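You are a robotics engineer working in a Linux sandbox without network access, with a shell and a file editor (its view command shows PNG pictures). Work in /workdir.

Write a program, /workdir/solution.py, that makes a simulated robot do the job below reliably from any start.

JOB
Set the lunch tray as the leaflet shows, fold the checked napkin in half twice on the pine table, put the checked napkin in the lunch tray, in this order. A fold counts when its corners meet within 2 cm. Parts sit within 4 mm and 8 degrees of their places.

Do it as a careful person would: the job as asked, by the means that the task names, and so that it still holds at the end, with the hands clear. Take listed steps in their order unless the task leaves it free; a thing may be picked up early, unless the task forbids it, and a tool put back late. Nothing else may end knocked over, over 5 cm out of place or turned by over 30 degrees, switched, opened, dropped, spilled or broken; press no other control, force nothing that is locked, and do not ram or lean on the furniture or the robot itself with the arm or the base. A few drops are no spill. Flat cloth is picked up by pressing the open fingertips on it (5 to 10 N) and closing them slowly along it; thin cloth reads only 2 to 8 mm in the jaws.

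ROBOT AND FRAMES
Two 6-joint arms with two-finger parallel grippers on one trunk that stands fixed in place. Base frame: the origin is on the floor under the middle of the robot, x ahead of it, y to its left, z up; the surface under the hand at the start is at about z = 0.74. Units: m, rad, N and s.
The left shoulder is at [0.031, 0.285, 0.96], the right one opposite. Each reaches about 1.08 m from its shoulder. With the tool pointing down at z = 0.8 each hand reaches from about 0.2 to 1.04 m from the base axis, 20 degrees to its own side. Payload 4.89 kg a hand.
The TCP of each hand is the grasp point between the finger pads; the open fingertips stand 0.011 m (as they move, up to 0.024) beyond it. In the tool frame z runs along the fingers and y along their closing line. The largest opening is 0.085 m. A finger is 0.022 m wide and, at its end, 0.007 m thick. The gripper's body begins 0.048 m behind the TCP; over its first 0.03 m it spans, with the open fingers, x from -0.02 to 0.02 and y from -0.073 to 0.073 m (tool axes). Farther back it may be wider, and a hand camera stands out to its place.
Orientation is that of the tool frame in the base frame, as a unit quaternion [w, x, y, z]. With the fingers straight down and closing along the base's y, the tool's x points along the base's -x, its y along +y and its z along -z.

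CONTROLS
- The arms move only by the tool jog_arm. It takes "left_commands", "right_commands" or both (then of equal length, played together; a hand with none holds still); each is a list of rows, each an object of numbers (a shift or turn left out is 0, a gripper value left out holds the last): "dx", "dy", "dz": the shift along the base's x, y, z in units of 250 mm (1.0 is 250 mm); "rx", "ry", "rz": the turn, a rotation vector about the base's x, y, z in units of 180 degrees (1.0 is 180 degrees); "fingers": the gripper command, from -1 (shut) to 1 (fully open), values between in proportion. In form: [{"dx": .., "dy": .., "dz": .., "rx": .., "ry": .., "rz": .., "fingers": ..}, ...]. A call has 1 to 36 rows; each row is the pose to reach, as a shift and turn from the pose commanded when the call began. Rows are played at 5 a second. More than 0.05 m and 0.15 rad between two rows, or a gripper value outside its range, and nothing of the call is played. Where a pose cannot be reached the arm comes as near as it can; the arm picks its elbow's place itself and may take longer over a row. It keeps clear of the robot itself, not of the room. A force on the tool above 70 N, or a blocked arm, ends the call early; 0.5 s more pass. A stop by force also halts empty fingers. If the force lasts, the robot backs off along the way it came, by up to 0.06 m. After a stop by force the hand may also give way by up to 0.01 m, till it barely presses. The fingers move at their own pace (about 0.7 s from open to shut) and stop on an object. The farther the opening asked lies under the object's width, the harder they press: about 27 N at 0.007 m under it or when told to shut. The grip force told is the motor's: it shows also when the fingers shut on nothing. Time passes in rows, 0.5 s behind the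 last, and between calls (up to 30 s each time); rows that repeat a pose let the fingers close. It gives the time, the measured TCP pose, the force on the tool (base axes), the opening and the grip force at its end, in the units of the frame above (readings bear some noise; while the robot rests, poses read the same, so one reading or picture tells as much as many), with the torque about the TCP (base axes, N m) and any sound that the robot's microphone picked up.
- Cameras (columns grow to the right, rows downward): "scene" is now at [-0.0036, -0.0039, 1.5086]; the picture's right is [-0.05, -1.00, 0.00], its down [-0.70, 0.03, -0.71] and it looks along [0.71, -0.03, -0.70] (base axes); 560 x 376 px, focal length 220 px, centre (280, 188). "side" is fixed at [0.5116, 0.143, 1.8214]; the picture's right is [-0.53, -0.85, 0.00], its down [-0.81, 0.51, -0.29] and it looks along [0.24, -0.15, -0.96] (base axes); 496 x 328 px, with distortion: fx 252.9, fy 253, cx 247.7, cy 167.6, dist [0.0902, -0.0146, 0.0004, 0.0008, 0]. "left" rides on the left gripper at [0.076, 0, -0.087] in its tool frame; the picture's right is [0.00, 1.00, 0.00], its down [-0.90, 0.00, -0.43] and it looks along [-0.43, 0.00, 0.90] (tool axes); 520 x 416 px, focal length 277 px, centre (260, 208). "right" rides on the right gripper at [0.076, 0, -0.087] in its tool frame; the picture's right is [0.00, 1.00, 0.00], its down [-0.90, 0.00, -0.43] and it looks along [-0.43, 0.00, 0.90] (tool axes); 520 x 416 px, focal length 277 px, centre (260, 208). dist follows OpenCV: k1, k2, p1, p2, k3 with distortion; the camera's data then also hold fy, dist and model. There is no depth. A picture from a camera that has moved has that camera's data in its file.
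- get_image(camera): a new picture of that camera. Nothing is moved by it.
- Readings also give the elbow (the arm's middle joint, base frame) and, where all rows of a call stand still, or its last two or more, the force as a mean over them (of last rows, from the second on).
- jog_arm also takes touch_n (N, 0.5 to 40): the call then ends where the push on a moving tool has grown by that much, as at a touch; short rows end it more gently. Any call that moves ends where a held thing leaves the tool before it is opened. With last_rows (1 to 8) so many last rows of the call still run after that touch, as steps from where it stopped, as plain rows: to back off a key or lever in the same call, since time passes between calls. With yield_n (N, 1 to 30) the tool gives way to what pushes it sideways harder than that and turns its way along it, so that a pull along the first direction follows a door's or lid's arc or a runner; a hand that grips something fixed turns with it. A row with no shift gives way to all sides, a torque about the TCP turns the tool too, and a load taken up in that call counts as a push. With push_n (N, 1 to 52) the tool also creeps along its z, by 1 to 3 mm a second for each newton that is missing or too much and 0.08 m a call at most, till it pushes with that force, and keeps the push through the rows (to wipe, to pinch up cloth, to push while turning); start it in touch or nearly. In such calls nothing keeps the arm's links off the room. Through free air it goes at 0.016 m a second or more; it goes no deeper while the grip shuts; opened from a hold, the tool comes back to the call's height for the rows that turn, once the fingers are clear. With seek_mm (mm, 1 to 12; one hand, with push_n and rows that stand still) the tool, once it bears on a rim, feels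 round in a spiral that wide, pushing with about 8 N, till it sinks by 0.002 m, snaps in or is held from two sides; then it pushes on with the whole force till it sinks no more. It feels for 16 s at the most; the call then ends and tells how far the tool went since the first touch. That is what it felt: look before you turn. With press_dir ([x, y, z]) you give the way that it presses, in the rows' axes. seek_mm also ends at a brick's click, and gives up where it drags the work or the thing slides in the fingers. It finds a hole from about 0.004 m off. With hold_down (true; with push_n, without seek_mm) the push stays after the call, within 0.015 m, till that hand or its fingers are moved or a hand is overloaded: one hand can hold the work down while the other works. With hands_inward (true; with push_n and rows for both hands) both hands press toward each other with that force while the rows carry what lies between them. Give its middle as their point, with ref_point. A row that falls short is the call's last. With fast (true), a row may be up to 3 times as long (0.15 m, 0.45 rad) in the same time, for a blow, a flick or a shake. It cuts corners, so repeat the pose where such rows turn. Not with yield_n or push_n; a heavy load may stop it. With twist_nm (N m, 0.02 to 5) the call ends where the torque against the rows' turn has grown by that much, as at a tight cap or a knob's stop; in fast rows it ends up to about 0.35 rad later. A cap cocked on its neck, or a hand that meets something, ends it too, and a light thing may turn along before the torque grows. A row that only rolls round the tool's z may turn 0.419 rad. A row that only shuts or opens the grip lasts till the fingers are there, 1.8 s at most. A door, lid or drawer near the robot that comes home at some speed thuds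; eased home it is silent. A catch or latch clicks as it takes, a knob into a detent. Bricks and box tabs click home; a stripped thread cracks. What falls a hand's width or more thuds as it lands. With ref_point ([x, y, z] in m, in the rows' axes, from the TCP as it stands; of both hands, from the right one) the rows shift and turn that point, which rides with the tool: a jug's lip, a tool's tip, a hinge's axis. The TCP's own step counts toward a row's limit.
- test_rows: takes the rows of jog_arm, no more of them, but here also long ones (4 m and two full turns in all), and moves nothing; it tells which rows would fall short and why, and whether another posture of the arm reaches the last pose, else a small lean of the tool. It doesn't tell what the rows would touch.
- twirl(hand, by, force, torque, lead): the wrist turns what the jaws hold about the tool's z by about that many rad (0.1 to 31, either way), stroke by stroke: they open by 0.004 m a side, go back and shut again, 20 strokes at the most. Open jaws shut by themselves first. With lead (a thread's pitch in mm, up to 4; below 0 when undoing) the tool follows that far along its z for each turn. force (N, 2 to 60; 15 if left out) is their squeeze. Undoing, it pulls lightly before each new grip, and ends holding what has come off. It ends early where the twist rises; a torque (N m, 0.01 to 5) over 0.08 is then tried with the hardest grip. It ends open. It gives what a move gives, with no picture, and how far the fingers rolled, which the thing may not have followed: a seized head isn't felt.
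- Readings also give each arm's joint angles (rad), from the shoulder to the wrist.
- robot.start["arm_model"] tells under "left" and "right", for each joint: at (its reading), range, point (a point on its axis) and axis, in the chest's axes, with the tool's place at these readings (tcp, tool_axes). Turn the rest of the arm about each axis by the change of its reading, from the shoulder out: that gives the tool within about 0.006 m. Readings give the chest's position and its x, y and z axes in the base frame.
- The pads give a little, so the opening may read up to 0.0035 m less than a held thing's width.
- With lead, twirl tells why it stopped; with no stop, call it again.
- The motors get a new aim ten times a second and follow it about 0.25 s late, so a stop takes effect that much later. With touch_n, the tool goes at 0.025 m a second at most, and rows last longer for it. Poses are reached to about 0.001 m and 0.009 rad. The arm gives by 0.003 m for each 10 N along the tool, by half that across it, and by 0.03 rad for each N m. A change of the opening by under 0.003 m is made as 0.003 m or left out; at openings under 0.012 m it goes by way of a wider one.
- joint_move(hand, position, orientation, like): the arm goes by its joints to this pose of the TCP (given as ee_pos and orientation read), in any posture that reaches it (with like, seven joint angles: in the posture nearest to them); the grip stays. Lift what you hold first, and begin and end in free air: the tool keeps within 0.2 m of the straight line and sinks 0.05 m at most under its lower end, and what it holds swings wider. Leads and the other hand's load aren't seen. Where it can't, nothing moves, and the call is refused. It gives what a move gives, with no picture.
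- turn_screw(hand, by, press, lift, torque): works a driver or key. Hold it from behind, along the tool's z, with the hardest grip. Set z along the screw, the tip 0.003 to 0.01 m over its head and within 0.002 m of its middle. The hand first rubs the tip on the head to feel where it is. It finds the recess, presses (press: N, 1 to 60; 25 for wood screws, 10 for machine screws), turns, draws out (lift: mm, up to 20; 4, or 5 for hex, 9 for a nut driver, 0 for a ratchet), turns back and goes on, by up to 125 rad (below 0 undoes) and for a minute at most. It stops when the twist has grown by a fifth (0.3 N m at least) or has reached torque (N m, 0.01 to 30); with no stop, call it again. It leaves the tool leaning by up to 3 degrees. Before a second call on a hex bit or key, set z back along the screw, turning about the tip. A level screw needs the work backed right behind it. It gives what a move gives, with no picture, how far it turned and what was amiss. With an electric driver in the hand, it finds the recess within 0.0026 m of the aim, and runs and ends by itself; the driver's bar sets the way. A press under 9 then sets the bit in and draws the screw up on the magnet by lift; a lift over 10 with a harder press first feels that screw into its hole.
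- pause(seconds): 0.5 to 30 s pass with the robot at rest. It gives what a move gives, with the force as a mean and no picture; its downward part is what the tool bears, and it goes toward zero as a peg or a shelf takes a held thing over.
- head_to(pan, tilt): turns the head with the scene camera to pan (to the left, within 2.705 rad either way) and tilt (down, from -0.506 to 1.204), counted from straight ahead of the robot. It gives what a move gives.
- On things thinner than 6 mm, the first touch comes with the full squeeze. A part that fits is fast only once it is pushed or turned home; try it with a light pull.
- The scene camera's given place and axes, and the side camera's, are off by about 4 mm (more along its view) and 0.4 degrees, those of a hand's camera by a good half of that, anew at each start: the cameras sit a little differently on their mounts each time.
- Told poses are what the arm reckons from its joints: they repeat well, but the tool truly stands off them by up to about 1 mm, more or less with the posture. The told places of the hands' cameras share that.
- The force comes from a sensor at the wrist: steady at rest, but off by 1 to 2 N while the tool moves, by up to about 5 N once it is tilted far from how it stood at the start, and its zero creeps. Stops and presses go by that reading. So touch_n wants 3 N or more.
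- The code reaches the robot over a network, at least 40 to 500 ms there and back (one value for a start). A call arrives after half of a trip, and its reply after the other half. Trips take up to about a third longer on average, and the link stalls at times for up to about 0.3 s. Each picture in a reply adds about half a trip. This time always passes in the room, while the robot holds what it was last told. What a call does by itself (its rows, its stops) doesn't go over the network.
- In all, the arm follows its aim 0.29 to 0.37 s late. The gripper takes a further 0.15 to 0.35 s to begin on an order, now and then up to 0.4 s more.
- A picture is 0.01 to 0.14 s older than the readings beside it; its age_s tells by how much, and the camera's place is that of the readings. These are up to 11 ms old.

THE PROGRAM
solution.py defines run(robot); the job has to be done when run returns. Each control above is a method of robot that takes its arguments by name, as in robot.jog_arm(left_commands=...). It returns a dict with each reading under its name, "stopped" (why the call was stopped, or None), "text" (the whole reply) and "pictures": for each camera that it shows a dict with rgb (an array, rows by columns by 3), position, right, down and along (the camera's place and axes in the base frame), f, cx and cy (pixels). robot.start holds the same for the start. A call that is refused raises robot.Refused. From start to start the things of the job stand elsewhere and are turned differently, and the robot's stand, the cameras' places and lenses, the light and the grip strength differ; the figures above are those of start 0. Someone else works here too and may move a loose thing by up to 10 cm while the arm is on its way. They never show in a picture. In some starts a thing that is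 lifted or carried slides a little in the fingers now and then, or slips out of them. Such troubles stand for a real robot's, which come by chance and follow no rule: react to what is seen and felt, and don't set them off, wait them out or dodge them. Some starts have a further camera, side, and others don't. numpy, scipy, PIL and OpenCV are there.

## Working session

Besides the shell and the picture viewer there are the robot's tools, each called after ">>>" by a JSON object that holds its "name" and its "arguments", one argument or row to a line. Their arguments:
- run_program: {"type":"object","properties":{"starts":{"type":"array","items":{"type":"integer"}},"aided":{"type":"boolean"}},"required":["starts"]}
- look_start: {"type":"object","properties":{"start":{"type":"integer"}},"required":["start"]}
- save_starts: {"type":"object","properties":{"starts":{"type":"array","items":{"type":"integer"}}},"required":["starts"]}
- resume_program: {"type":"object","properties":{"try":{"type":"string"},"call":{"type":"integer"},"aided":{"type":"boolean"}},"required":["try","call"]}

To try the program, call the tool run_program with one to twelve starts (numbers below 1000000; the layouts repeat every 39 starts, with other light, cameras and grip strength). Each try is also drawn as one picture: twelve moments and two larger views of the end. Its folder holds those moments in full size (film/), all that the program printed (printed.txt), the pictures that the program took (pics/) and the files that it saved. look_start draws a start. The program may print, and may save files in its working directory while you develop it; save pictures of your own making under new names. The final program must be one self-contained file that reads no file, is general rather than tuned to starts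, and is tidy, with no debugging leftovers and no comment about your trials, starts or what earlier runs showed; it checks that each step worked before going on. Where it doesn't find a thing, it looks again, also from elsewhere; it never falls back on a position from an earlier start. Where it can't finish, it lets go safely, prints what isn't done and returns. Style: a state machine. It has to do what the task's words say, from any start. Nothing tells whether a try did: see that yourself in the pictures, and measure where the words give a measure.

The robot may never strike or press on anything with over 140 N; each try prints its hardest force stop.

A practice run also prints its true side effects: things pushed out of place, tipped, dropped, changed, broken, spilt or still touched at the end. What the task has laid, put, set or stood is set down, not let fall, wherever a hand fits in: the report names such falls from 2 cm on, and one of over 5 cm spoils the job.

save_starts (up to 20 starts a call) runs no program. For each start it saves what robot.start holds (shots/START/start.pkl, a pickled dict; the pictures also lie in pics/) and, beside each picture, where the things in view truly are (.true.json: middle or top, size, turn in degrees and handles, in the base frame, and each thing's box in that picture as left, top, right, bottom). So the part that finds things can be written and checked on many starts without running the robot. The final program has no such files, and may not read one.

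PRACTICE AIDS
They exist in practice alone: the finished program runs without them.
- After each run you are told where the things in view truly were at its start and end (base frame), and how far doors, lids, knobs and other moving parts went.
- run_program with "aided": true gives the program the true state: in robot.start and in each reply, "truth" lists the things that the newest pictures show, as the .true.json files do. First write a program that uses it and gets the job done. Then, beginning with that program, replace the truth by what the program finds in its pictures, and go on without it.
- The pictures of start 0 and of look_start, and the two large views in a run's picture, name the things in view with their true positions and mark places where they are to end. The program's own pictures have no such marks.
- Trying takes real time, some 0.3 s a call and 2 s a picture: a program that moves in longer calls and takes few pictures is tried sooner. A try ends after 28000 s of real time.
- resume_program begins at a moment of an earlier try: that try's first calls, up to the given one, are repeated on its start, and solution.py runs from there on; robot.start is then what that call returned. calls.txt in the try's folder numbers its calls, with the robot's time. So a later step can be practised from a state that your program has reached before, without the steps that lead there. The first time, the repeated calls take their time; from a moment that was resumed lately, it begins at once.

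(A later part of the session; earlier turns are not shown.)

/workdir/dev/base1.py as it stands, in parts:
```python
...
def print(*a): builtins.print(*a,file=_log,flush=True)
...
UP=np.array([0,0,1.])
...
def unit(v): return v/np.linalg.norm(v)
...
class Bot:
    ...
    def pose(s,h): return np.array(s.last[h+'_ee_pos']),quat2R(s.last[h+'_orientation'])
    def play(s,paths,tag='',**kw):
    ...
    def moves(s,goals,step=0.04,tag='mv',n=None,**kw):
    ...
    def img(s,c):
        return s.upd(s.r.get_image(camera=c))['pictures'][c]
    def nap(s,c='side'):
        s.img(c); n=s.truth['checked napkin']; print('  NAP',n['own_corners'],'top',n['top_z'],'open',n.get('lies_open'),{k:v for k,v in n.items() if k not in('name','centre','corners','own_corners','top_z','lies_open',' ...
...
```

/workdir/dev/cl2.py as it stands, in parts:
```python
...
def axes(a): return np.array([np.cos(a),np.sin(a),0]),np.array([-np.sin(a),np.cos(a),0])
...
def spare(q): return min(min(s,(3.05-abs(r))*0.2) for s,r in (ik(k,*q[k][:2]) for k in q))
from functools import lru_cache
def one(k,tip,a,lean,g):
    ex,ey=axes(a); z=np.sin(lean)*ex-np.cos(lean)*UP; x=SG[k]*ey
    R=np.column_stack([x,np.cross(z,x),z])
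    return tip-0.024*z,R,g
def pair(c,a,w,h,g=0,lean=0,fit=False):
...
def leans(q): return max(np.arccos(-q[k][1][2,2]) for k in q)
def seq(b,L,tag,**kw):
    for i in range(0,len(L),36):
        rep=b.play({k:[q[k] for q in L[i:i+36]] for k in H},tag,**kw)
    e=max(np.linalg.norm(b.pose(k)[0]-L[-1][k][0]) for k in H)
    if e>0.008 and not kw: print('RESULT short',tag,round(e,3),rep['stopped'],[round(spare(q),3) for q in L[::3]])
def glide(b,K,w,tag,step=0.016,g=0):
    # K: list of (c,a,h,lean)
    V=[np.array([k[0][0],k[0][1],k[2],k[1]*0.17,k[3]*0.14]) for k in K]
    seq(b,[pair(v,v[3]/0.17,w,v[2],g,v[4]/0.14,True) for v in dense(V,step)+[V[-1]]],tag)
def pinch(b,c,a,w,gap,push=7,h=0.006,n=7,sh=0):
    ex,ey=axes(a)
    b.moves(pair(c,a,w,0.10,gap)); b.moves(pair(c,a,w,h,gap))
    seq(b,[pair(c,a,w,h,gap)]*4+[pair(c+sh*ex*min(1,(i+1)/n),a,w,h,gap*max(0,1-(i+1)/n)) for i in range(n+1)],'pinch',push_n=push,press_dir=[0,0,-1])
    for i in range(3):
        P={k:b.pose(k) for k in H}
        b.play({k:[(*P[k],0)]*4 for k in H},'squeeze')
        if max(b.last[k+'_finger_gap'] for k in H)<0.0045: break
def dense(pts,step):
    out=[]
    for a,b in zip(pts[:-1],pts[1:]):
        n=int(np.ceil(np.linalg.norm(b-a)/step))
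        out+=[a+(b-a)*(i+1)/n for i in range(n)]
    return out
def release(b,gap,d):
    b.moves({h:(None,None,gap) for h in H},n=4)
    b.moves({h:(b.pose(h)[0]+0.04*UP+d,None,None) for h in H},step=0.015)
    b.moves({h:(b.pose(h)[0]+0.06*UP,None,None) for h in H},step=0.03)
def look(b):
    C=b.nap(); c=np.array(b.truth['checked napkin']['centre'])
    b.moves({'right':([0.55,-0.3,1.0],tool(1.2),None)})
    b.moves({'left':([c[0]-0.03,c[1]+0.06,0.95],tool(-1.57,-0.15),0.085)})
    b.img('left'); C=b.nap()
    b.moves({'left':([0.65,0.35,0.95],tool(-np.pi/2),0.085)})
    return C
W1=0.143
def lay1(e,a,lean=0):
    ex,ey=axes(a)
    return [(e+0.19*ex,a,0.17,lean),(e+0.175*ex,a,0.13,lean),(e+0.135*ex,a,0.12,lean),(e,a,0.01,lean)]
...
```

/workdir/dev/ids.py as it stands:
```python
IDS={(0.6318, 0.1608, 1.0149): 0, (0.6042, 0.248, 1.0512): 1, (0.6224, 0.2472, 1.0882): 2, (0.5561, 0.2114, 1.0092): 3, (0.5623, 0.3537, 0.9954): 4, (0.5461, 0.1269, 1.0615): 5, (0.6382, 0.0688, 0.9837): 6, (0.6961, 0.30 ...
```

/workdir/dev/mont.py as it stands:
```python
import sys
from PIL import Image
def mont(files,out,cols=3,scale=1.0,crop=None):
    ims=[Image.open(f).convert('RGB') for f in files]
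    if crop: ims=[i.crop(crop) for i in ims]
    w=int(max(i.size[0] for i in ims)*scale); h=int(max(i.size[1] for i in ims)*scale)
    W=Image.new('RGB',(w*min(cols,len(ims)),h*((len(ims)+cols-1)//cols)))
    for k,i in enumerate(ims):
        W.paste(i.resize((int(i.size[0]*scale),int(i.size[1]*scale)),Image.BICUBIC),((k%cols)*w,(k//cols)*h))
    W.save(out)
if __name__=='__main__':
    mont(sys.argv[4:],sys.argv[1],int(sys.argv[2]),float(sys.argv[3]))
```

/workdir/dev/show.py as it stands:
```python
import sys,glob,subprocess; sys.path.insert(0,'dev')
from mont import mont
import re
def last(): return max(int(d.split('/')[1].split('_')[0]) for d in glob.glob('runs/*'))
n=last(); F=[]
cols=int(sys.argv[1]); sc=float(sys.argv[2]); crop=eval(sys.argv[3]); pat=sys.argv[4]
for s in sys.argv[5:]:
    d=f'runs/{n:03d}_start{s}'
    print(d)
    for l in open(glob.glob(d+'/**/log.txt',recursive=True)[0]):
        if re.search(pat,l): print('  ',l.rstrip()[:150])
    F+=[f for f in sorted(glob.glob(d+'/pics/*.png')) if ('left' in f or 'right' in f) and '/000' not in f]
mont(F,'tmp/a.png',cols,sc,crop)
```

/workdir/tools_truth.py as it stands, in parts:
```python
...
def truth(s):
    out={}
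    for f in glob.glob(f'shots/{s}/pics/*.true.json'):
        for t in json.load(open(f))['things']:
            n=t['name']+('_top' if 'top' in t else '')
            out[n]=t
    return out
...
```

>>> {"name": "run_program", "arguments": {
  "starts": [35,26,9,19,8,16],
  "aided": true
}}

```text
start 35: the program ran to its end; ended at 126 s after 64 calls; force stops 0; side effects: none; picture: runs/018_start35/film.png
truly, at the start (base frame, m): olive jar middle [0.655, -0.33, 0.766], turned -163.0 degrees; tiramisu jar middle [0.624, -0.239, 0.771], turned -17.0 degrees; small glass middle [0.65, -0.418, 0.777], turned 71.0 degrees; lemonade bottle middle [0.936, -0.411, 0.809], turned 0.0 degrees; salt cellar middle [0.746, -0.423, 0.768], turned -155.0 degrees; pepper pot middle [0.816, -0.396, 0.768], turned -75.0 degrees; checked napkin middle [0.826, 0.21, 0.74], its own corners [[0.718, 0.421, 0.741], [0.621, 0.112, 0.741], [0.927, 0.009, 0.741], [1.024, 0.317, 0.741]], 100% lying open; pine table top [0.942, 0.03, 0.74], turned -90.0 degrees; lunch tray top [0.813, -0.173, 0.746], turned -90.0 degrees
truly, at the end (base frame, m): olive jar middle [0.655, -0.33, 0.766], turned -163.0 degrees; tiramisu jar middle [0.624, -0.239, 0.771], turned -17.0 degrees; small glass middle [0.65, -0.418, 0.777], turned 71.0 degrees; lemonade bottle middle [0.936, -0.411, 0.809], turned 0.0 degrees; salt cellar middle [0.746, -0.423, 0.768], turned -155.0 degrees; pepper pot middle [0.816, -0.396, 0.768], turned -75.0 degrees; checked napkin middle [0.816, -0.151, 0.758], its own corners [[0.856, -0.103, 0.747], [0.842, -0.116, 0.746], [0.874, -0.24, 0.747], [0.885, -0.241, 0.758]], 27% lying open; pine table top [0.942, 0.03, 0.74], turned -90.0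 degrees; lunch tray top [0.813, -0.173, 0.746], turned -90.0 degrees; lunch tray middle [0.844, -0.195, 0.754], turned -90.0 degrees

start 26: the program ran to its end; ended at 155 s after 62 calls; force stops 0; side effects: none; picture: runs/018_start26/film.png
truly, at the start (base frame, m): olive jar middle [0.638, -0.202, 0.766], turned 24.0 degrees; tiramisu jar middle [0.688, -0.379, 0.771], turned 71.0 degrees; small glass middle [0.737, -0.522, 0.777], turned 144.0 degrees; lemonade bottle middle [0.991, -0.396, 0.809], turned 11.0 degrees; salt cellar middle [0.668, -0.488, 0.768], turned -6.0 degrees; pepper pot middle [0.865, -0.37, 0.768], turned 49.0 degrees; checked napkin middle [0.815, 0.164, 0.74], its own corners [[0.669, 0.35, 0.741], [0.633, 0.029, 0.741], [0.953, -0.014, 0.741], [0.989, 0.307, 0.741]], 100% lying open; pine table top [0.942, 0.03, 0.74], turned -90.0 degrees; lunch tray top [0.813, -0.173, 0.746], turned -90.0 degrees; lunch tray middle [0.844, -0.195, 0.754], turned -90.0 degrees
truly, at the end (base frame, m): olive jar middle [0.638, -0.202, 0.766], turned 24.0 degrees; tiramisu jar middle [0.688, -0.379, 0.771], turned 71.0 degrees; small glass middle [0.737, -0.522, 0.777], turned 144.0 degrees; lemonade bottle middle [0.991, -0.396, 0.809], turned 11.0 degrees; salt cellar middle [0.668, -0.488, 0.768], turned -6.0 degrees; pepper pot middle [0.865, -0.37, 0.768], turned 49.0 degrees; checked napkin middle [0.814, -0.177, 0.749], its own corners [[0.9, -0.252, 0.749], [0.894, -0.251, 0.748], [0.893, -0.253, 0.747], [0.884, -0.257, 0.749]], 26% lying open; pine table top [0.942, 0.03, 0.74], turned -90.0 degrees; lunch tray top [0.813, -0.173, 0.746], turned -90.0 degrees; lunch tray middle [0.844, -0.195, 0.754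], turned -90.0 degrees

start 9: the program ran to its end; ended at 149 s after 64 calls; force stops 0; side effects: none; picture: runs/018_start9/film.png
truly, at the start (base frame, m): olive jar middle [0.665, -0.434, 0.766], turned 159.0 degrees; tiramisu jar middle [0.646, -0.243, 0.771], turned -2.0 degrees; small glass middle [0.723, -0.342, 0.777], turned 23.0 degrees; lemonade bottle middle [0.862, -0.354, 0.809], turned -94.0 degrees; salt cellar middle [0.936, -0.471, 0.768], turned -146.0 degrees; pepper pot middle [0.649, -0.147, 0.768], turned -162.0 degrees; checked napkin middle [0.773, 0.223, 0.74], its own corners [[0.61, 0.392, 0.741], [0.605, 0.07, 0.741], [0.928, 0.059, 0.741], [0.932, 0.382, 0.741]], 100% lying open; pine table top [0.942, 0.08, 0.74], turned -90.0 degrees; lunch tray top [0.813, -0.123, 0.746], turned -90.0 degrees; lunch tray middle [0.844, -0.145, 0.754], turned -90.0 degrees
truly, at the end (base frame, m): olive jar middle [0.665, -0.434, 0.766], turned 159.0 degrees; tiramisu jar middle [0.646, -0.243, 0.771], turned -2.0 degrees; small glass middle [0.723, -0.342, 0.777], turned 23.0 degrees; lemonade bottle middle [0.862, -0.354, 0.809], turned -94.0 degrees; salt cellar middle [0.936, -0.471, 0.768], turned -146.0 degrees; pepper pot middle [0.649, -0.147, 0.768], turned -162.0 degrees; checked napkin middle [0.806, -0.125, 0.749], its own corners [[0.899, -0.189, 0.747], [0.893, -0.194, 0.747], [0.875, -0.207, 0.747], [0.869, -0.212, 0.747]], 28% lying open; pine table top [0.942, 0.08, 0.74], turned -90.0 degrees; lunch tray top [0.813, -0.123, 0.746], turned -90.0 degrees; lunch tray middle [0.844, -0.145, 0.754], turned -90.0 degrees

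start 19: the program ran to its end; ended at 147 s after 69 calls; force stops 0; side effects: none; picture: runs/018_start19/film.png
truly, at the start (base frame, m): olive jar middle [0.649, -0.255, 0.766], turned 39.0 degrees; tiramisu jar middle [0.643, -0.132, 0.771], turned -28.0 degrees; small glass middle [0.771, -0.328, 0.777], turned 178.0 degrees; lemonade bottle middle [0.874, -0.414, 0.809], turned -91.0 degrees; salt cellar middle [0.753, -0.405, 0.768], turned -141.0 degrees; pepper pot middle [0.666, -0.332, 0.768], turned -118.0 degrees; checked napkin middle [0.844, 0.235, 0.74], its own corners [[0.653, 0.374, 0.741], [0.705, 0.055, 0.741], [1.025, 0.102, 0.741], [0.972, 0.42, 0.741]], 100% lying open; pine table top [0.942, 0.08, 0.74], turned -90.0 degrees; lunch tray top [0.813, -0.123, 0.746], turned -90.0 degrees
truly, at the end (base frame, m): olive jar middle [0.649, -0.255, 0.766], turned 39.0 degrees; tiramisu jar middle [0.643, -0.132, 0.771], turned -28.0 degrees; small glass middle [0.771, -0.328, 0.777], turned 178.0 degrees; lemonade bottle middle [0.874, -0.414, 0.809], turned -91.0 degrees; salt cellar middle [0.753, -0.405, 0.768], turned -141.0 degrees; pepper pot middle [0.666, -0.332, 0.768], turned -118.0 degrees; checked napkin middle [0.81, -0.112, 0.757], its own corners [[0.906, -0.107, 0.747], [0.879, -0.117, 0.746], [0.851, -0.191, 0.747], [0.883, -0.202, 0.747]], 25% lying open; pine table top [0.942, 0.08, 0.74], turned -90.0 degrees; lunch tray top [0.813, -0.123, 0.746], turned -90.0 degrees; lunch tray middle [0.844, -0.145, 0.754], turned -90.0 degrees

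start 8: the program ran to its end; ended at 116 s after 56 calls; force stops 0; side effects: none; picture: runs/018_start8/film.png
truly, at the start (base frame, m): olive jar middle [0.845, -0.286, 0.766], turned 148.0 degrees; tiramisu jar middle [0.658, -0.001, 0.771], turned -97.0 degrees; small glass middle [0.692, -0.254, 0.777], turned 95.0 degrees; lemonade bottle middle [0.729, -0.342, 0.809], turned -99.0 degrees; salt cellar middle [0.943, -0.252, 0.768], turned -84.0 degrees; pepper pot middle [0.605, -0.19, 0.768], turned 132.0 degrees; checked napkin middle [0.783, 0.3, 0.74], its own corners [[0.617, 0.468, 0.741], [0.617, 0.145, 0.741], [0.939, 0.139, 0.741], [0.939, 0.462, 0.741]], 100% lying open; pine table top [0.942, 0.18, 0.74], turned -90.0 degrees; lunch tray top [0.813, -0.023, 0.746], turned -90.0 degrees; lunch tray middle [0.844, -0.045, 0.754], turned -90.0 degrees
truly, at the end (base frame, m): olive jar middle [0.845, -0.286, 0.766], turned 148.0 degrees; tiramisu jar middle [0.658, -0.001, 0.771], turned -97.0 degrees; small glass middle [0.692, -0.254, 0.777], turned 95.0 degrees; lemonade bottle middle [0.729, -0.342, 0.809], turned -99.0 degrees; salt cellar middle [0.943, -0.252, 0.768], turned -84.0 degrees; pepper pot middle [0.605, -0.19, 0.768], turned 132.0 degrees; checked napkin middle [0.715, 0.241, 0.744], its own corners [[0.844, 0.314, 0.741], [0.742, 0.304, 0.741], [0.773, 0.117, 0.741], [0.759, 0.113, 0.742]], 36% lying open; pine table top [0.942, 0.18, 0.74], turned -90.0 degrees; lunch tray top [0.813, -0.023, 0.746], turned -90.0 degrees; lunch tray middle [0.844, -0.045, 0.754], turned -90.0 degrees

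start 16: the program ran to its end; ended at 38 s after 11 calls; force stops 0; side effects: lunch napkin is still touched; picture: runs/018_start16/film.png
truly, at the start (base frame, m): olive jar middle [0.69, -0.35, 0.766], turned 99.0 degrees; tiramisu jar middle [0.698, -0.135, 0.771], turned -131.0 degrees; small glass middle [0.937, -0.471, 0.777], turned -117.0 degrees; lemonade bottle middle [0.952, -0.383, 0.809], turned -106.0 degrees; salt cellar middle [0.674, -0.265, 0.768], turned -32.0 degrees; pepper pot middle [0.771, -0.473, 0.768], turned -137.0 degrees; checked napkin middle [0.867, 0.175, 0.74], its own corners [[0.702, 0.342, 0.741], [0.701, 0.02, 0.741], [1.024, 0.013, 0.741], [1.024, 0.336, 0.741]], 100% lying open; pine table top [0.992, 0.03, 0.74], turned -90.0 degrees; lunch tray top [0.863, -0.173, 0.746], turned -90.0 degrees; lunch tray middle [0.894, -0.195, 0.754], turned -90.0 degrees
truly, at the end (base frame, m): olive jar middle [0.69, -0.35, 0.766], turned 99.0 degrees; tiramisu jar middle [0.698, -0.135, 0.771], turned -131.0 degrees; small glass middle [0.937, -0.471, 0.777], turned -117.0 degrees; lemonade bottle middle [0.952, -0.383, 0.809], turned -106.0 degrees; salt cellar middle [0.674, -0.265, 0.768], turned -32.0 degrees; pepper pot middle [0.771, -0.473, 0.768], turned -137.0 degrees; checked napkin middle [0.804, 0.122, 0.741], its own corners [[0.654, 0.289, 0.741], [0.657, -0.035, 0.741], [0.947, -0.037, 0.741], [0.942, 0.286, 0.741]], 93% lying open; pine table top [0.992, 0.03, 0.74], turned -90.0 degrees; lunch tray top [0.863, -0.173, 0.746], turned -90.0 degrees; lunch tray middle [0.894, -0.195, 0.754], turned -90.0 degrees; leaflet middle [1.176, -0.031, 0.873], turned -89.0 degrees
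```

```bash
cd /workdir; python3 dev/show.py 10 0.36 None "RESULT|stopped" 35 26 9 19 8 16; for s in 35 26 9 19 8 16; do grep -h "pinch\|squeeze" runs/018_start$s/log.txt | sed 's/\[.*gap//; s/wall.*//; s/squeeze/s/; s/pinch/P/' | tr -d '\n'; echo; done
```

```text
runs/018_start35
   RESULT1 [(1, -8), (4, -8)]
   RESULT hang ([[10, 3], [-7, 12], [-9, -8], [8, -8]], 'max 25') [ -8. -10.   5.  13.]
   RESULT base ([[9, 2], [10, 15], [-10, -8], [-9, -9]], 'max 31')
   RESULT drag ([[10, 3], [10, 14], [-12, -9], [-9, -9]], 'max 32')
   RESULT dragT ([[10, 4], [10, 14], [-11, -9], [-10, -8]], 'max 31')
   RESULT2 0.05 12 ([[10, 4], [10, 14], [-11, -9], [-9, -9]], 'max 31') len 0.139
   RESULT hang ([[-17, 72], [-24, 57], [14, -62], [26, -67]], 'max 145') [-16. -16.   2.  29.] 0.76275
   RESULT laid ([[-8, 72], [-22, 59], [10, -65], [19, -67]], 'max 142')
   RESULT3 0.04 0.025 ([[-8, 72], [-22, 59], [10, -65], [21, -66]], 'max 141') [ 3. 22. 18.]
runs/018_start26
   RESULT1 [(0, -9), (3, -8)]
   RESULT hang ([[13, -4], [-9, 2], [-18, 5], [12, -3]], 'max 32') [-5. -4.  1.  9.]
   RESULT base ([[9, -8], [3, 11], [-12, 3], [-2, -6]], 'max 24')
   RESULT drag ([[9, 0], [2, 4], [-9, -1], [-4, -2]], 'max 18')
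   RESULT dragT ([[10, 1], [3, 2], [-8, -3], [-4, -1]], 'max 18')
   RESULT2 0.045 12 ([[10, 1], [3, 2], [-8, -3], [-4, -1]], 'max 18') len 0.143
   RESULT hang ([[6, 3], [-4, 1], [-7, -3], [3, -1]], 'max 14') [-5. -3. -6. 12.] 0.7835000000000001
   RESULT laid ([[7, 1], [1, 2], [0, 0], [-10, -4]], 'max 18')
   RESULT3 0.04 0.02 ([[7, 1], [1, 2], [0, 0], [-9, -4]], 'max 17') [ 1. -4.  9.]
runs/018_start9
   RESULT1 [(1, -8), (4, -9)]
   RESULT hang ([[8, 4], [-1, 11], [-14, -8], [7, -8]], 'max 25') [-10. -10.   5.  14.]
   RESULT base ([[13, 2], [9, 15], [-12, -5], [-11, -12]], 'max 34')
   RESULT drag ([[13, 3], [7, 10], [-9, -3], [-10, -10]], 'max 26')
   RESULT dragT ([[13, 5], [7, 8], [-9, -2], [-13, -10]], 'max 30')
   RESULT2 0.05 10 ([[13, 5], [8, 9], [-9, -3], [-11, -11]], 'max 29') len 0.138
   RESULT hang ([[5, 12], [2, 6], [-5, -7], [-1, -10]], 'max 23') [-10. -11.   3.  20.] 0.7885
   RESULT laid ([[15, 11], [9, 6], [-10, -7], [-15, -12]], 'max 38')
   RESULT3 0.04 0.025 ([[15, 11], [9, 6], [-9, -7], [-15, -12]], 'max 38') [-7. -2.  9.]
runs/018_start19
   RESULT1 [(1, -9), (3, -9)]
   RESULT hang ([[11, 1], [-2, 6], [-21, -5], [11, -3]], 'max 33') [-6. -3. -0. 10.]
   RESULT base ([[15, -1], [6, 8], [-22, -1], [2, -4]], 'max 38')
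   RESULT drag ([[13, -2], [6, 7], [-22, -2], [1, -4]], 'max 35')
   RESULT dragT ([[13, 0], [7, 6], [-22, -1], [0, -4]], 'max 35')
   RESULT2 0.04 12 ([[13, -1], [7, 6], [-21, -2], [0, -4]], 'max 34') len 0.137
   RESULT hang ([[6, 52], [-15, 30], [-14, -37], [23, -46]], 'max 99') [-21. -22.  13.  28.] 0.7675000000000001
   RESULT laid ([[26, 47], [-1, 37], [-29, -37], [4, -45]], 'max 100')
   RESULT3 0.04 0.03 ([[26, 47], [-1, 37], [-29, -37], [3, -48]], 'max 100') [-3. 11. 17.]
runs/018_start8
   RESULT1 [(2, -9), (2, -9)]
   RESULT short lift2 0.009 None [np.float64(0.02), np.float64(0.015), np.float64(0.017), np.float64(0.017), np.float64(0.019), np.float64(0.017), np.flo
   RESULT hang ([[13, 112], [-63, 66], [23, -87], [27, -93]], 'max 205') [-14. -14.   7.  20.]
   RESULT base ([[34, 118], [-56, 66], [16, -89], [5, -95]], 'max 214')
   RESULT drag ([[62, 105], [-38, 92], [-8, -96], [-18, -102]], 'max 221')
   RESULT dragT ([[62, 102], [-37, 90], [-5, -94], [-19, -97]], 'max 215')
   RESULT2 0.05 15 ([[62, 101], [-38, 89], [-5, -93], [-18, -98]], 'max 214') len 0.143
   lift3 l [0.8765 0.032  0.9511] -> [0.6672, 0.3465, 0.8373] stopped in row 6 (right hand): the held thing left the tool; the commanded pose is now the 
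   lift3 r [ 0.8765 -0.078   0.9511] -> [0.668, 0.2348, 0.8345] stopped in row 6 (right hand): the held thing left the tool; the commanded pose is now th
   RESULT crash Refused('row 1 steps farther than a row can; nothing moved') e) for v in dense(V,step)+[V[-1]]],tag)
runs/018_start16
   RESULT crash Refused('row 30 steps farther than a row can; nothing moved') ) for v in dense(V,step)+[V[-1]]],tag)
P l  0.0017 40.6 P r  0.002 41.0 s l  0.0017 41.1 s r  0.002 41.4 P l  0.0087 40.7 P r  0.0084 32.5 s l  0.0087 40.3 s r  0.0084 32.1 s l  0.0087 40.5 s r  0.0084 32.2 s l  0.0087 41.1 s r  0.0084 32.2 P l  0.0064 5.2 P r  0.002 40.9 s l  0.0064 5.5 s r  0.002 41.0 s l  0.0064 5.0 s r  0.002 40.6 s l  0.0064 5.2 s r  0.002 40.6 
P l  0.0019 32.8 P r  0.0019 32.6 s l  0.0019 32.6 s r  0.0019 32.8 P l  0.0083 32.4 P r  0.0064 3.8 s l  0.0083 32.8 s r  0.0064 3.4 s l  0.0083 32.7 s r  0.0064 3.7 s l  0.0083 33.4 s r  0.0064 4.2 P l  0.0029 19.5 P r  0.0029 32.8 s l  0.0029 19.7 s r  0.0029 33.2 
P l  0.002 26.5 P r  0.002 26.8 s l  0.002 27.0 s r  0.002 26.9 P l  0.0097 26.8 P r  0.0099 27.0 s l  0.0097 27.4 s r  0.0099 27.3 s l  0.0097 26.4 s r  0.0099 27.1 s l  0.0097 26.6 s r  0.0099 26.9 P l  0.0069 6.9 P r  0.0076 6.4 s l  0.0069 7.3 s r  0.0076 7.4 s l  0.0069 6.9 s r  0.0076 6.8 s l  0.0069 7.4 s r  0.0076 7.3 
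P l  0.0019 37.1 P r  0.0022 5.9 s l  0.0019 36.8 s r  0.0022 5.7 P l  0.0048 5.1 P r  0.0052 3.8 s l  0.0048 5.0 s r  0.0052 3.5 s l  0.0048 4.9 s r  0.0052 3.5 s l  0.0048 5.0 s r  0.0052 3.1 P l  0.003 18.2 P r  0.0085 36.5 s l  0.003 17.9 s r  0.0085 36.9 s l  0.003 18.3 s r  0.0085 36.7 s l  0.003 18.0 s r  0.0085 37.2 
P l  0.0019 27.8 P r  0.0019 27.6 s l  0.0019 27.3 s r  0.0019 27.7 P l  0.0095 27.5 P r  0.0095 24.7 s l  0.0095 28.3 s r  0.0095 24.9 s l  0.0095 27.7 s r  0.0095 24.9 s l  0.0095 27.9 s r  0.0095 25.0 P l  0.0015 0.7 P r  0.0076 10.1 s l  0.0015 0.5 s r  0.0076 10.2 s l  0.0015 0.6 s r  0.0076 10.3 s l  0.0015 0.8 s r  0.0076 10.0 
P l  0.002 43.0 P r  0.002 43.0 s l  0.002 42.8 s r  0.002 42.6 
```

View /workdir/tmp/a.png

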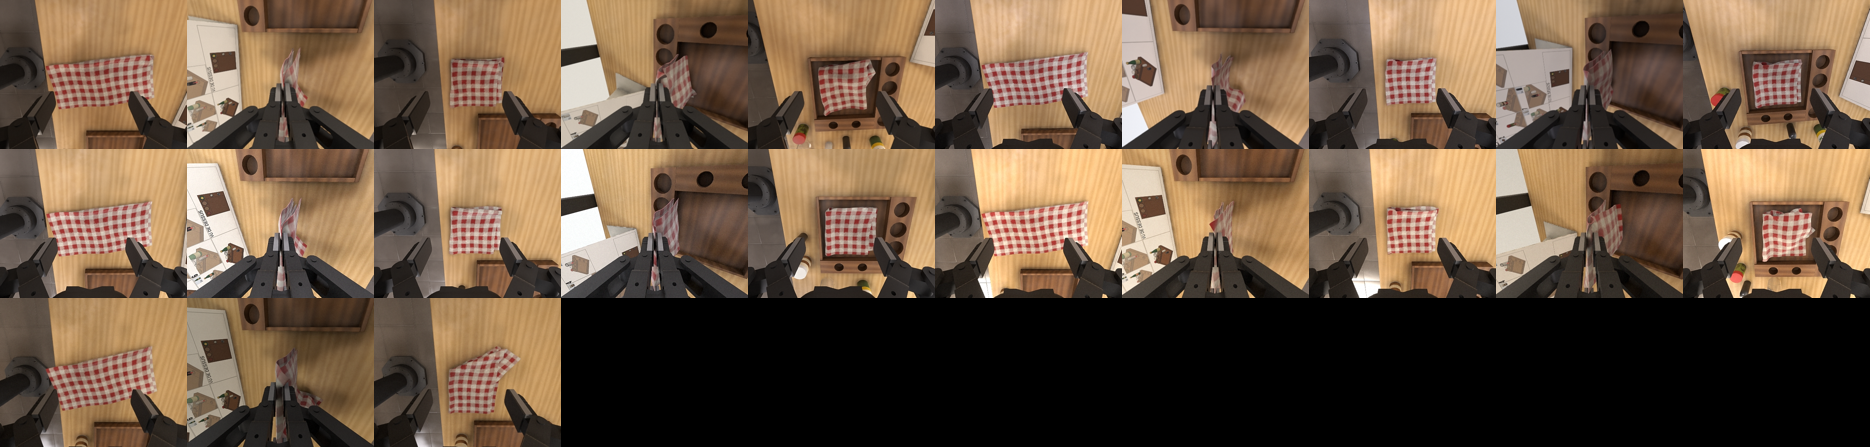

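```bash
cd /workdir && python3 - <<'EOF'
s=open('dev/cl2.py').read()
s=s.replace("x=SG[k]*ey\n","x=(SG[k] if not FLIP[0] else -1)*ey\n").replace("from functools import lru_cache","FLIP=[False]")
a=s.index('def glide'); b=s.index('def pinch')
s=s[:a]+'''def glide(b,K,w,tag,step=0.016,g=0):
    V=[np.array([k[0][0],k[0][1],k[2],k[1]*0.17,k[3]*0.14]) for k in K]
    L=[pair(v,v[3]/0.17,w,v[2],g,v[4]/0.14,True) for v in dense(V,step)+[V[-1]]]
    prev={k:b.pose(k) for k in H}; out=[]
    for q in L:
        rv={k:Rot.from_matrix(q[k][1]@prev[k][1].T).as_rotvec() for k in H}
        n=int(max(max(np.ceil(np.linalg.norm(rv[k])/0.13),np.ceil(np.linalg.norm(q[k][0]-prev[k][0])/0.04)) for k in H)) or 1
        for i in range(1,n+1): out.append({k:(prev[k][0]+(q[k][0]-prev[k][0])*i/n,Rot.from_rotvec(rv[k]*i/n).as_matrix()@prev[k][1],g) for k in H})
        prev=q
    seq(b,out,tag)
'''+s[b:]
s=s.replace("""    for i in range(3):
        P={k:b.pose(k) for k in H}
        b.play({k:[(*P[k],0)]*4 for k in H},'squeeze')
        if max(b.last[k+'_finger_gap'] for k in H)<0.0045: break
""","")
open('dev/cl2.py','w').write(s)
EOF
cat > dev/exp15.py <<'EOF'
X=np.array([1.,0,0]); Y=np.array([0,1.,0])
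def rel(C):
    D=(C-C.mean(0))[:,:2]*1000
    return D.round().astype(int).tolist(),'max %.0f'%max(np.linalg.norm(p-q) for p in D for q in D)
def P(x,y): return np.array([x,y,0.])
def edge_grasp(b,xe,yc,w,l,g=0.06,deep=0.022):
    x0=xe-0.005+g/2*np.cos(l); h0=-deep+g/2*np.sin(l)
    b.moves(pair(P(x0-0.02,yc),0,w+0.02,0.12,g,0.3))
    glide(b,[(P(x0-0.02,yc),0,0.12,0.3),(P(x0-0.05,yc),0,0.05,l),(P(x0-0.05,yc),0,h0,l),(P(x0,yc),0,h0,l)],w,'reach',0.02,g)
    b.img('right'); b.nap()
    n=8
    seq(b,[pair(P(x0+(xe-0.003-x0)*t,yc),0,w,h0+(0.004-h0)*t,g*(1-t),l) for t in list(np.arange(1,n+1)/n)+[1,1,1]],'edge')
    b.img('right'); return b.nap()
def plan1(xe,yt,ov):
    a=-np.pi/2; best=None
    for dy in (0,0.03,0.06,0.09,0.12):
        e=P(xe-ov+0.161,yt+0.02+dy+0.19)
        Q=[pair(c,a,W1,h,0,0,True) for c,a,h,l in lay1(e,a)[::3]]
        sc=min(min(spare(q) for q in Q),0.015)-0.02*leans(Q[0])-0.04*leans(Q[1])-0.03*dy
        if best is None or sc>best[0]: best=(sc,e,a)
    return best[1:]
def main(robot):
    b=Bot(robot)
    sid=IDS[tuple(robot.start['left_ee_pos'])]
    ov,l,lend,short,back=CFG[sid]
    C=b.nap(); tb=np.array(b.truth['pine table_top']['top']); xe=tb[0]-0.355; yt=tb[1]-0.095
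    c=C.mean(0); ex=unit(C[3]-C[0]+C[2]-C[1]); a=np.arctan2(ex[1],ex[0])
    FLIP[0]=True
    if spare(pair(c,a,W1,0.05))<0.015:
        c=(C[0]+C[1])/2+0.035*ex
        b.moves(pair(c,a,0.125,0.10,0.02,0,True)); b.moves(pair(c,a,0.125,0.006,0.02,0,True))
        c1=np.array([xe+0.035,yt+0.19,0.74]); n=12
        Q=pair(c,a,0.125,0.006,0.02,0,True); Z=pair(c,a,0.125,0.006,0.02)
        L=[pair(c+(c1-c)*(i+1)/n,a*(1-(i+1)/n),0.125,0.006,0.02) for i in range(n)]
        seq(b,[Q]*3+[{k:(q[k][0]+Q[k][0]-Z[k][0],q[k][1]@Z[k][1].T@Q[k][1],0.02) for k in H} for q in L],'drag',push_n=3,press_dir=[0,0,-1])
        b.moves({h:(b.pose(h)[0]+0.05*UP,None,None) for h in H},step=0.015)
        C=b.nap()
        c=C.mean(0); ex=unit(C[3]-C[0]+C[2]-C[1]); a=np.arctan2(ex[1],ex[0])
    pinch(b,c,a,W1,0.035)
    e,a1=plan1(xe,yt,ov); K=lay1(e,a1)
    glide(b,[(c,a,0,0),(c,a,0.19,0),(K[0][0],a1,0.19,0),K[0]],W1,'lift'); b.nap()
    glide(b,K,W1,'lay'); release(b,0.025,0)
    FLIP[0]=False
    C=look(b); ex,ey=axes(a1)
    print('RESULT1',[(round(1000*v@ex),round(1000*v@ey)) for v in (C[3]-C[0],C[2]-C[1])],'ends',((C[1:3]-[xe,0,TZ])[:,::2]*1000).round().tolist())
    yc=(C[1][1]+C[2][1])/2+0.079; w=0.057
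    C=edge_grasp(b,xe,yc,w,l)
    tab=np.linalg.norm((C[1]+C[2])[::2]/2-[xe-0.003,TZ+0.004])
    print('RESULT grasp',((C[1:3]-[xe,0,TZ])[:,::2]*1000).round().tolist(),b.last['left_finger_gap'],b.last['right_finger_gap'])
    top=P(xe-back,yc)
    glide(b,[(P(xe-0.003,yc),0,0.004,l),(P(xe-0.015,yc),0,0.06,0.5),(top,0,0.17,0.1)],w,'lift2')
    b.img('left'); b.img('right'); C=b.nap()
    far=(C[0]+C[3])/2; dy=far[1]+0.079-yc; xf=far[0]-tab-short
    print('RESULT far',(far-[xe,yc-0.079,TZ]).round(3),'tab %.3f'%tab)
    glide(b,[(top,0,0.17,0.1),(P(xf-0.09,yc+dy*0.4),0,0.125,0),(P(xf-0.03,yc+dy*0.8),0,0.06,lend*0.7),(P(xf,yc+dy),0,0.012,lend)],w,'arc',0.012)
    C=b.nap(); b.img('right'); print('RESULT held',rel(C),'far moved',((C[0]+C[3])/2-far).round(3))
    b.moves({h:(b.pose(h)[0]+0.002*UP,None,0.02) for h in H},n=4)
    b.moves({h:(b.pose(h)[0]+0.03*X+0.004*UP,None,None) for h in H},step=0.01)
    b.moves({h:(b.pose(h)[0]+0.08*UP-0.03*X,None,None) for h in H})
    C=look(b)
    print('RESULT2',CFG[sid],rel(C),'spine',round(C[:,0].mean()-0.158-xe,3))
    yc=C[:,1].mean()+0.079
    edge_grasp(b,xe,yc,w,l,0.065)
    print('RESULT grasp',b.last['left_finger_gap'],b.last['right_finger_gap'])
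    g=np.array([tb[0]-0.129,tb[1]-0.203,0.74]); c=P(xe-0.003,yc)
    glide(b,[(c,0,0.004,l),(c+0.06*X,0,0.19,0.3),(g+0.075*X,0,0.19,0.5)],w,'lift3')
    C=b.nap(); print('RESULT hang',rel(C),(1000*(C[:,2]-C[:,2].mean())).round(),C[:,2].mean().round(3))
    glide(b,[(g+0.075*X,0,0.19,0.5),(g+0.075*X,0,0.135,0.5),(g+0.05*X,0,0.115,0.5),(g-0.06*X,0,0.024,0.5)],w,'lay3')
    print('RESULT laid',rel(b.nap()))
    release(b,0.02,-0.01*X)
    b.moves(pair(g,0,0.12,0.2,0.05,0.3))
    C=look(b)
    print('RESULT3',rel(C),((np.array(b.truth['checked napkin']['centre'])-g)*1000).round())
def run(robot):
    try: main(robot)
    except Exception as e:
        import traceback; print('RESULT crash',repr(e))
CFG={26:(0.03,0.8,-0.4,0.0,0.04),9:(0.025,0.7,-0.2,0.0,0.04),8:(0.03,0.9,-0.4,0.0,0.05),16:(0.035,0.8,-0.5,0.0,0.04),2:(0.03,0.7,-0.4,0.0,0.04)}
EOF
cat dev/base1.py dev/ids.py dev/cl2.py dev/exp15.py > solution.py
```

```text
(no output)
```

>>> {"name": "run_program", "arguments": {
  "starts": [26,9,8,16,2],
  "aided": true
}}

```text
start 26: the program ran to its end; ended at 132 s after 61 calls; force stops 0; side effects: none; picture: runs/019_start26/film.png
truly, at the start (base frame, m): olive jar middle [0.638, -0.202, 0.766], turned 24.0 degrees; tiramisu jar middle [0.688, -0.379, 0.771], turned 71.0 degrees; small glass middle [0.737, -0.522, 0.777], turned 144.0 degrees; lemonade bottle middle [0.991, -0.396, 0.809], turned 11.0 degrees; salt cellar middle [0.668, -0.488, 0.768], turned -6.0 degrees; pepper pot middle [0.865, -0.37, 0.768], turned 49.0 degrees; checked napkin middle [0.815, 0.164, 0.74], its own corners [[0.669, 0.35, 0.741], [0.633, 0.029, 0.741], [0.953, -0.014, 0.741], [0.989, 0.307, 0.741]], 100% lying open; pine table top [0.942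, 0.03, 0.74], turned -90.0 degrees; lunch tray top [0.813, -0.173, 0.746], turned -90.0 degrees; lunch tray middle [0.844, -0.195, 0.754], turned -90.0 degrees
truly, at the end (base frame, m): olive jar middle [0.638, -0.202, 0.766], turned 24.0 degrees; tiramisu jar middle [0.688, -0.379, 0.771], turned 71.0 degrees; small glass middle [0.737, -0.522, 0.777], turned 144.0 degrees; lemonade bottle middle [0.991, -0.396, 0.809], turned 11.0 degrees; salt cellar middle [0.668, -0.488, 0.768], turned -6.0 degrees; pepper pot middle [0.865, -0.37, 0.768], turned 49.0 degrees; checked napkin middle [0.806, -0.17, 0.75], its own corners [[0.875, -0.242, 0.747], [0.876, -0.242, 0.763], [0.897, -0.245, 0.758], [0.873, -0.245, 0.747]], 28% lying open; pine table top [0.942, 0.03, 0.74], turned -90.0 degrees; lunch tray top [0.813, -0.173, 0.746], turned -90.0 degrees; lunch tray middle [0.844, -0.195, 0.754], turned -90.0 degrees

start 9: the program ran to its end; ended at 135 s after 61 calls; force stops 0; side effects: none; picture: runs/019_start9/film.png
truly, at the start (base frame, m): olive jar middle [0.665, -0.434, 0.766], turned 159.0 degrees; tiramisu jar middle [0.646, -0.243, 0.771], turned -2.0 degrees; small glass middle [0.723, -0.342, 0.777], turned 23.0 degrees; lemonade bottle middle [0.862, -0.354, 0.809], turned -94.0 degrees; salt cellar middle [0.936, -0.471, 0.768], turned -146.0 degrees; pepper pot middle [0.649, -0.147, 0.768], turned -162.0 degrees; checked napkin middle [0.773, 0.223, 0.74], its own corners [[0.61, 0.392, 0.741], [0.605, 0.07, 0.741], [0.928, 0.059, 0.741], [0.932, 0.382, 0.741]], 100% lying open; pine table top [0.942, 0.08, 0.74], turned -90.0 degrees; lunch tray top [0.813, -0.123, 0.746], turned -90.0 degrees; lunch tray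 middle [0.844, -0.145, 0.754], turned -90.0 degrees
truly, at the end (base frame, m): olive jar middle [0.665, -0.434, 0.766], turned 159.0 degrees; tiramisu jar middle [0.646, -0.243, 0.771], turned -2.0 degrees; small glass middle [0.723, -0.342, 0.777], turned 23.0 degrees; lemonade bottle middle [0.862, -0.354, 0.809], turned -94.0 degrees; salt cellar middle [0.936, -0.471, 0.768], turned -146.0 degrees; pepper pot middle [0.649, -0.147, 0.768], turned -162.0 degrees; checked napkin middle [0.806, -0.123, 0.749], its own corners [[0.883, -0.194, 0.747], [0.876, -0.203, 0.75], [0.892, -0.201, 0.748], [0.887, -0.197, 0.747]], 28% lying open; pine table top [0.942, 0.08, 0.74], turned -90.0 degrees; lunch tray top [0.813, -0.123, 0.746], turned -90.0 degrees; lunch tray middle [0.844, -0.145, 0.754], turned -90.0 degrees

start 8: the program ran to its end; ended at 113 s after 66 calls; force stops 0; side effects: none; picture: runs/019_start8/film.png
truly, at the start (base frame, m): olive jar middle [0.845, -0.286, 0.766], turned 148.0 degrees; tiramisu jar middle [0.658, -0.001, 0.771], turned -97.0 degrees; small glass middle [0.692, -0.254, 0.777], turned 95.0 degrees; lemonade bottle middle [0.729, -0.342, 0.809], turned -99.0 degrees; salt cellar middle [0.943, -0.252, 0.768], turned -84.0 degrees; pepper pot middle [0.605, -0.19, 0.768], turned 132.0 degrees; checked napkin middle [0.783, 0.3, 0.74], its own corners [[0.617, 0.468, 0.741], [0.617, 0.145, 0.741], [0.939, 0.139, 0.741], [0.939, 0.462, 0.741]], 100% lying open; pine table top [0.942, 0.18, 0.74], turned -90.0 degrees; lunch tray top [0.813, -0.023, 0.746], turned -90.0 degrees; lunch tray middle [0.844, -0.045, 0.754], turned -90.0 degrees
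truly, at the end (base frame, m): olive jar middle [0.845, -0.286, 0.766], turned 148.0 degrees; tiramisu jar middle [0.658, -0.001, 0.771], turned -97.0 degrees; small glass middle [0.692, -0.254, 0.777], turned 95.0 degrees; lemonade bottle middle [0.729, -0.342, 0.809], turned -99.0 degrees; salt cellar middle [0.943, -0.252, 0.768], turned -84.0 degrees; pepper pot middle [0.605, -0.19, 0.768], turned 132.0 degrees; checked napkin middle [0.808, -0.013, 0.753], its own corners [[0.872, -0.096, 0.747], [0.878, -0.086, 0.763], [0.912, -0.054, 0.748], [0.892, -0.055, 0.747]], 30% lying open; pine table top [0.942, 0.18, 0.74], turned -90.0 degrees; lunch tray top [0.813, -0.023, 0.746], turned -90.0 degrees

start 16: the program ran to its end; ended at 119 s after 66 calls; force stops 0; side effects: none; picture: runs/019_start16/film.png
truly, at the start (base frame, m): olive jar middle [0.69, -0.35, 0.766], turned 99.0 degrees; tiramisu jar middle [0.698, -0.135, 0.771], turned -131.0 degrees; small glass middle [0.937, -0.471, 0.777], turned -117.0 degrees; lemonade bottle middle [0.952, -0.383, 0.809], turned -106.0 degrees; salt cellar middle [0.674, -0.265, 0.768], turned -32.0 degrees; pepper pot middle [0.771, -0.473, 0.768], turned -137.0 degrees; checked napkin middle [0.867, 0.175, 0.74], its own corners [[0.702, 0.342, 0.741], [0.701, 0.02, 0.741], [1.024, 0.013, 0.741], [1.024, 0.336, 0.741]], 100% lying open; pine table top [0.992, 0.03, 0.74], turned -90.0 degrees; lunch tray top [0.863, -0.173, 0.746], turned -90.0 degrees; lunch tray middle [0.894, -0.195, 0.754], turned -90.0 degrees
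truly, at the end (base frame, m): olive jar middle [0.69, -0.35, 0.766], turned 99.0 degrees; tiramisu jar middle [0.697, -0.135, 0.771], turned -130.0 degrees; small glass middle [0.937, -0.471, 0.777], turned -117.0 degrees; lemonade bottle middle [0.952, -0.383, 0.809], turned -106.0 degrees; salt cellar middle [0.674, -0.265, 0.768], turned -32.0 degrees; pepper pot middle [0.771, -0.473, 0.768], turned -137.0 degrees; checked napkin middle [0.867, -0.197, 0.758], its own corners [[0.91, -0.272, 0.747], [0.891, -0.266, 0.763], [0.942, -0.273, 0.772], [0.905, -0.272, 0.748]], 22% lying open; pine table top [0.992, 0.03, 0.74], turned -90.0 degrees; lunch tray top [0.863, -0.173, 0.746], turned -90.0 degrees; lunch tray middle [0.894, -0.195, 0.754], turned -90.0 degrees

start 2: the program ran to its end; ended at 117 s after 62 calls; force stops 0; side effects: none; picture: runs/019_start2/film.png
truly, at the start (base frame, m): olive jar middle [0.555, -0.007, 0.766], turned 163.0 degrees; tiramisu jar middle [0.675, -0.296, 0.771], turned -157.0 degrees; small glass middle [0.881, -0.418, 0.777], turned -56.0 degrees; lemonade bottle middle [0.637, -0.374, 0.809], turned 116.0 degrees; salt cellar middle [0.753, -0.314, 0.768], turned -166.0 degrees; pepper pot middle [0.531, -0.127, 0.768], turned -122.0 degrees; checked napkin middle [0.737, 0.284, 0.74], its own corners [[0.6, 0.477, 0.741], [0.549, 0.157, 0.741], [0.866, 0.1, 0.741], [0.918, 0.419, 0.741]], 100% lying open; pine table top [0.842, 0.13, 0.74], turned -90.0 degrees; lunch tray top [0.713, -0.073, 0.746], turned -90.0 degrees; lunch tray middle [0.744, -0.095, 0.754], turned -90.0 degrees
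truly, at the end (base frame, m): olive jar middle [0.555, -0.007, 0.766], turned 163.0 degrees; tiramisu jar middle [0.675, -0.296, 0.771], turned -157.0 degrees; small glass middle [0.881, -0.418, 0.777], turned -56.0 degrees; lemonade bottle middle [0.637, -0.374, 0.809], turned 116.0 degrees; salt cellar middle [0.753, -0.314, 0.768], turned -166.0 degrees; pepper pot middle [0.531, -0.127, 0.768], turned -122.0 degrees; checked napkin middle [0.708, -0.051, 0.752], its own corners [[0.767, -0.144, 0.747], [0.775, -0.129, 0.76], [0.775, -0.076, 0.747], [0.783, -0.112, 0.747]], 29% lying open; pine table top [0.842, 0.13, 0.74], turned -90.0 degrees; lunch tray top [0.713, -0.073, 0.746], turned -90.0 degrees; lunch tray middle [0.744, -0.095, 0.754], turned -90.0 degrees
```

```bash
cd /workdir; python3 dev/show.py 10 0.38 None "RESULT|stopped" 26 9 8 16 2
```

```text
runs/019_start26
   RESULT1 [(0, -9), (4, -8)] ends [[-23.0, -7.0], [-31.0, -10.0]]
   RESULT grasp [[-8.0, 8.0], [-14.0, 12.0]] 0.0083 0.0029
   RESULT far [0.131 0.006 0.001] tab 0.010
   RESULT held ([[9, -2], [-4, 4], [-3, -1], [0, -2]], 'max 14') far moved [ 0.    -0.001  0.001]
   RESULT2 (0.03, 0.8, -0.4, 0.0, 0.04) ([[-4, -3], [0, 4], [16, 1], [-13, -3]], 'max 29') spine -0.018
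   RESULT grasp 0.0032 0.0064
   RESULT hang ([[-13, 1], [10, 3], [7, -4], [-6, -1]], 'max 23') [ -2.   8. -12.   6.] 0.795
   RESULT laid ([[-4, 1], [-4, 2], [16, -2], [-7, -1]], 'max 23')
   RESULT3 ([[-5, 2], [-4, 2], [17, -2], [-7, -2]], 'max 24') [-7.  3. 10.]
runs/019_start9
   RESULT1 [(4, -9), (7, -9)] ends [[-19.0, -2.0], [-28.0, -2.0]]
   RESULT grasp [[-15.0, 19.0], [-22.0, 29.0]] 0.0032 0.0024
   RESULT far [ 0.142 -0.003  0.001] tab 0.025
   RESULT held ([[16, 2], [-14, 4], [-11, -2], [7, -4]], 'max 30') far moved [0.005 0.    0.   ]
   RESULT2 (0.025, 0.7, -0.2, 0.0, 0.04) ([[4, 2], [-6, 3], [9, -2], [-6, -3]], 'max 16') spine -0.011
   RESULT grasp 0.0071 0.0071
   RESULT hang ([[-8, 4], [8, 0], [4, -4], [-6, 0]], 'max 16') [-11.  14.  -3.  -1.] 0.791
   RESULT laid ([[-1, 5], [-8, -4], [7, -3], [3, 2]], 'max 15')
   RESULT3 ([[-1, 5], [-8, -4], [8, -2], [3, 2]], 'max 16') [-7.  0.  9.]
runs/019_start8
   RESULT1 [(4, -11), (4, -10)] ends [[-22.0, -6.0], [-32.0, -10.0]]
   RESULT grasp [[-10.0, 8.0], [-17.0, 13.0]] 0.0087 0.0027
   RESULT far [0.123 0.004 0.001] tab 0.012
   RESULT held ([[12, 0], [-7, 4], [-6, 1], [1, -5]], 'max 19') far moved [0.001 0.001 0.001]
   RESULT2 (0.03, 0.9, -0.4, 0.0, 0.05) ([[-3, 0], [2, 3], [14, 2], [-13, -5]], 'max 28') spine -0.026
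   RESULT grasp 0.0087 0.0091
   RESULT hang ([[-11, -22], [13, -14], [8, 21], [-12, 16]], 'max 47') [ 13.  19. -26.  -4.] 0.784
   RESULT laid ([[-17, -23], [-10, -13], [24, 19], [4, 18]], 'max 59')
   RESULT3 ([[-16, -23], [-10, -13], [24, 19], [4, 18]], 'max 58') [-5. 10. 13.]
runs/019_start16
   RESULT1 [(0, -10), (1, -6)] ends [[-24.0, -15.0], [-30.0, -20.0]]
   RESULT grasp [[-5.0, -2.0], [-5.0, -3.0]] 0.0084 0.004
   RESULT far [ 0.123 -0.016  0.002] tab 0.007
   RESULT held ([[15, 2], [-8, 1], [-8, -1], [3, -1]], 'max 23') far moved [ 0.009  0.    -0.001]
   RESULT2 (0.035, 0.8, -0.5, 0.0, 0.04) ([[14, 2], [-13, 1], [-2, -1], [2, -2]], 'max 27') spine -0.034
   RESULT grasp 0.0 0.0032
   RESULT hang ([[-22, 3], [22, -1], [17, -8], [-17, 5]], 'max 45') [ -0.  11. -23.  12.] 0.808
   RESULT laid ([[-1, -2], [-21, 6], [30, -3], [-7, -2]], 'max 53')
   RESULT3 ([[-2, -1], [-21, 5], [30, -2], [-7, -1]], 'max 51') [  4. -24.  18.]
runs/019_start2
   RESULT1 [(1, -11), (3, -8)] ends [[-23.0, -8.0], [-31.0, -12.0]]
   RESULT grasp [[-10.0, 7.0], [-11.0, 8.0]] 0.0089 0.0101
   RESULT far [0.127 0.003 0.001] tab 0.008
   RESULT held ([[9, -1], [-6, 3], [-2, -1], [-2, -2]], 'max 16') far moved [-0.001 -0.001  0.001]
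   RESULT2 (0.03, 0.7, -0.4, 0.0, 0.04) ([[-10, 0], [3, 3], [29, -2], [-21, -1]], 'max 50') spine -0.017
   RESULT grasp 0.0036 0.0108
   RESULT hang ([[4, -27], [16, -19], [-17, 43], [-4, 2]], 'max 73') [ 16.  21. -38.   2.] 0.785
   RESULT laid ([[-8, -29], [0, -13], [0, 39], [8, 3]], 'max 68')
   RESULT3 ([[-8, -29], [0, -14], [0, 39], [8, 3]], 'max 68') [-5. 22. 12.]
```

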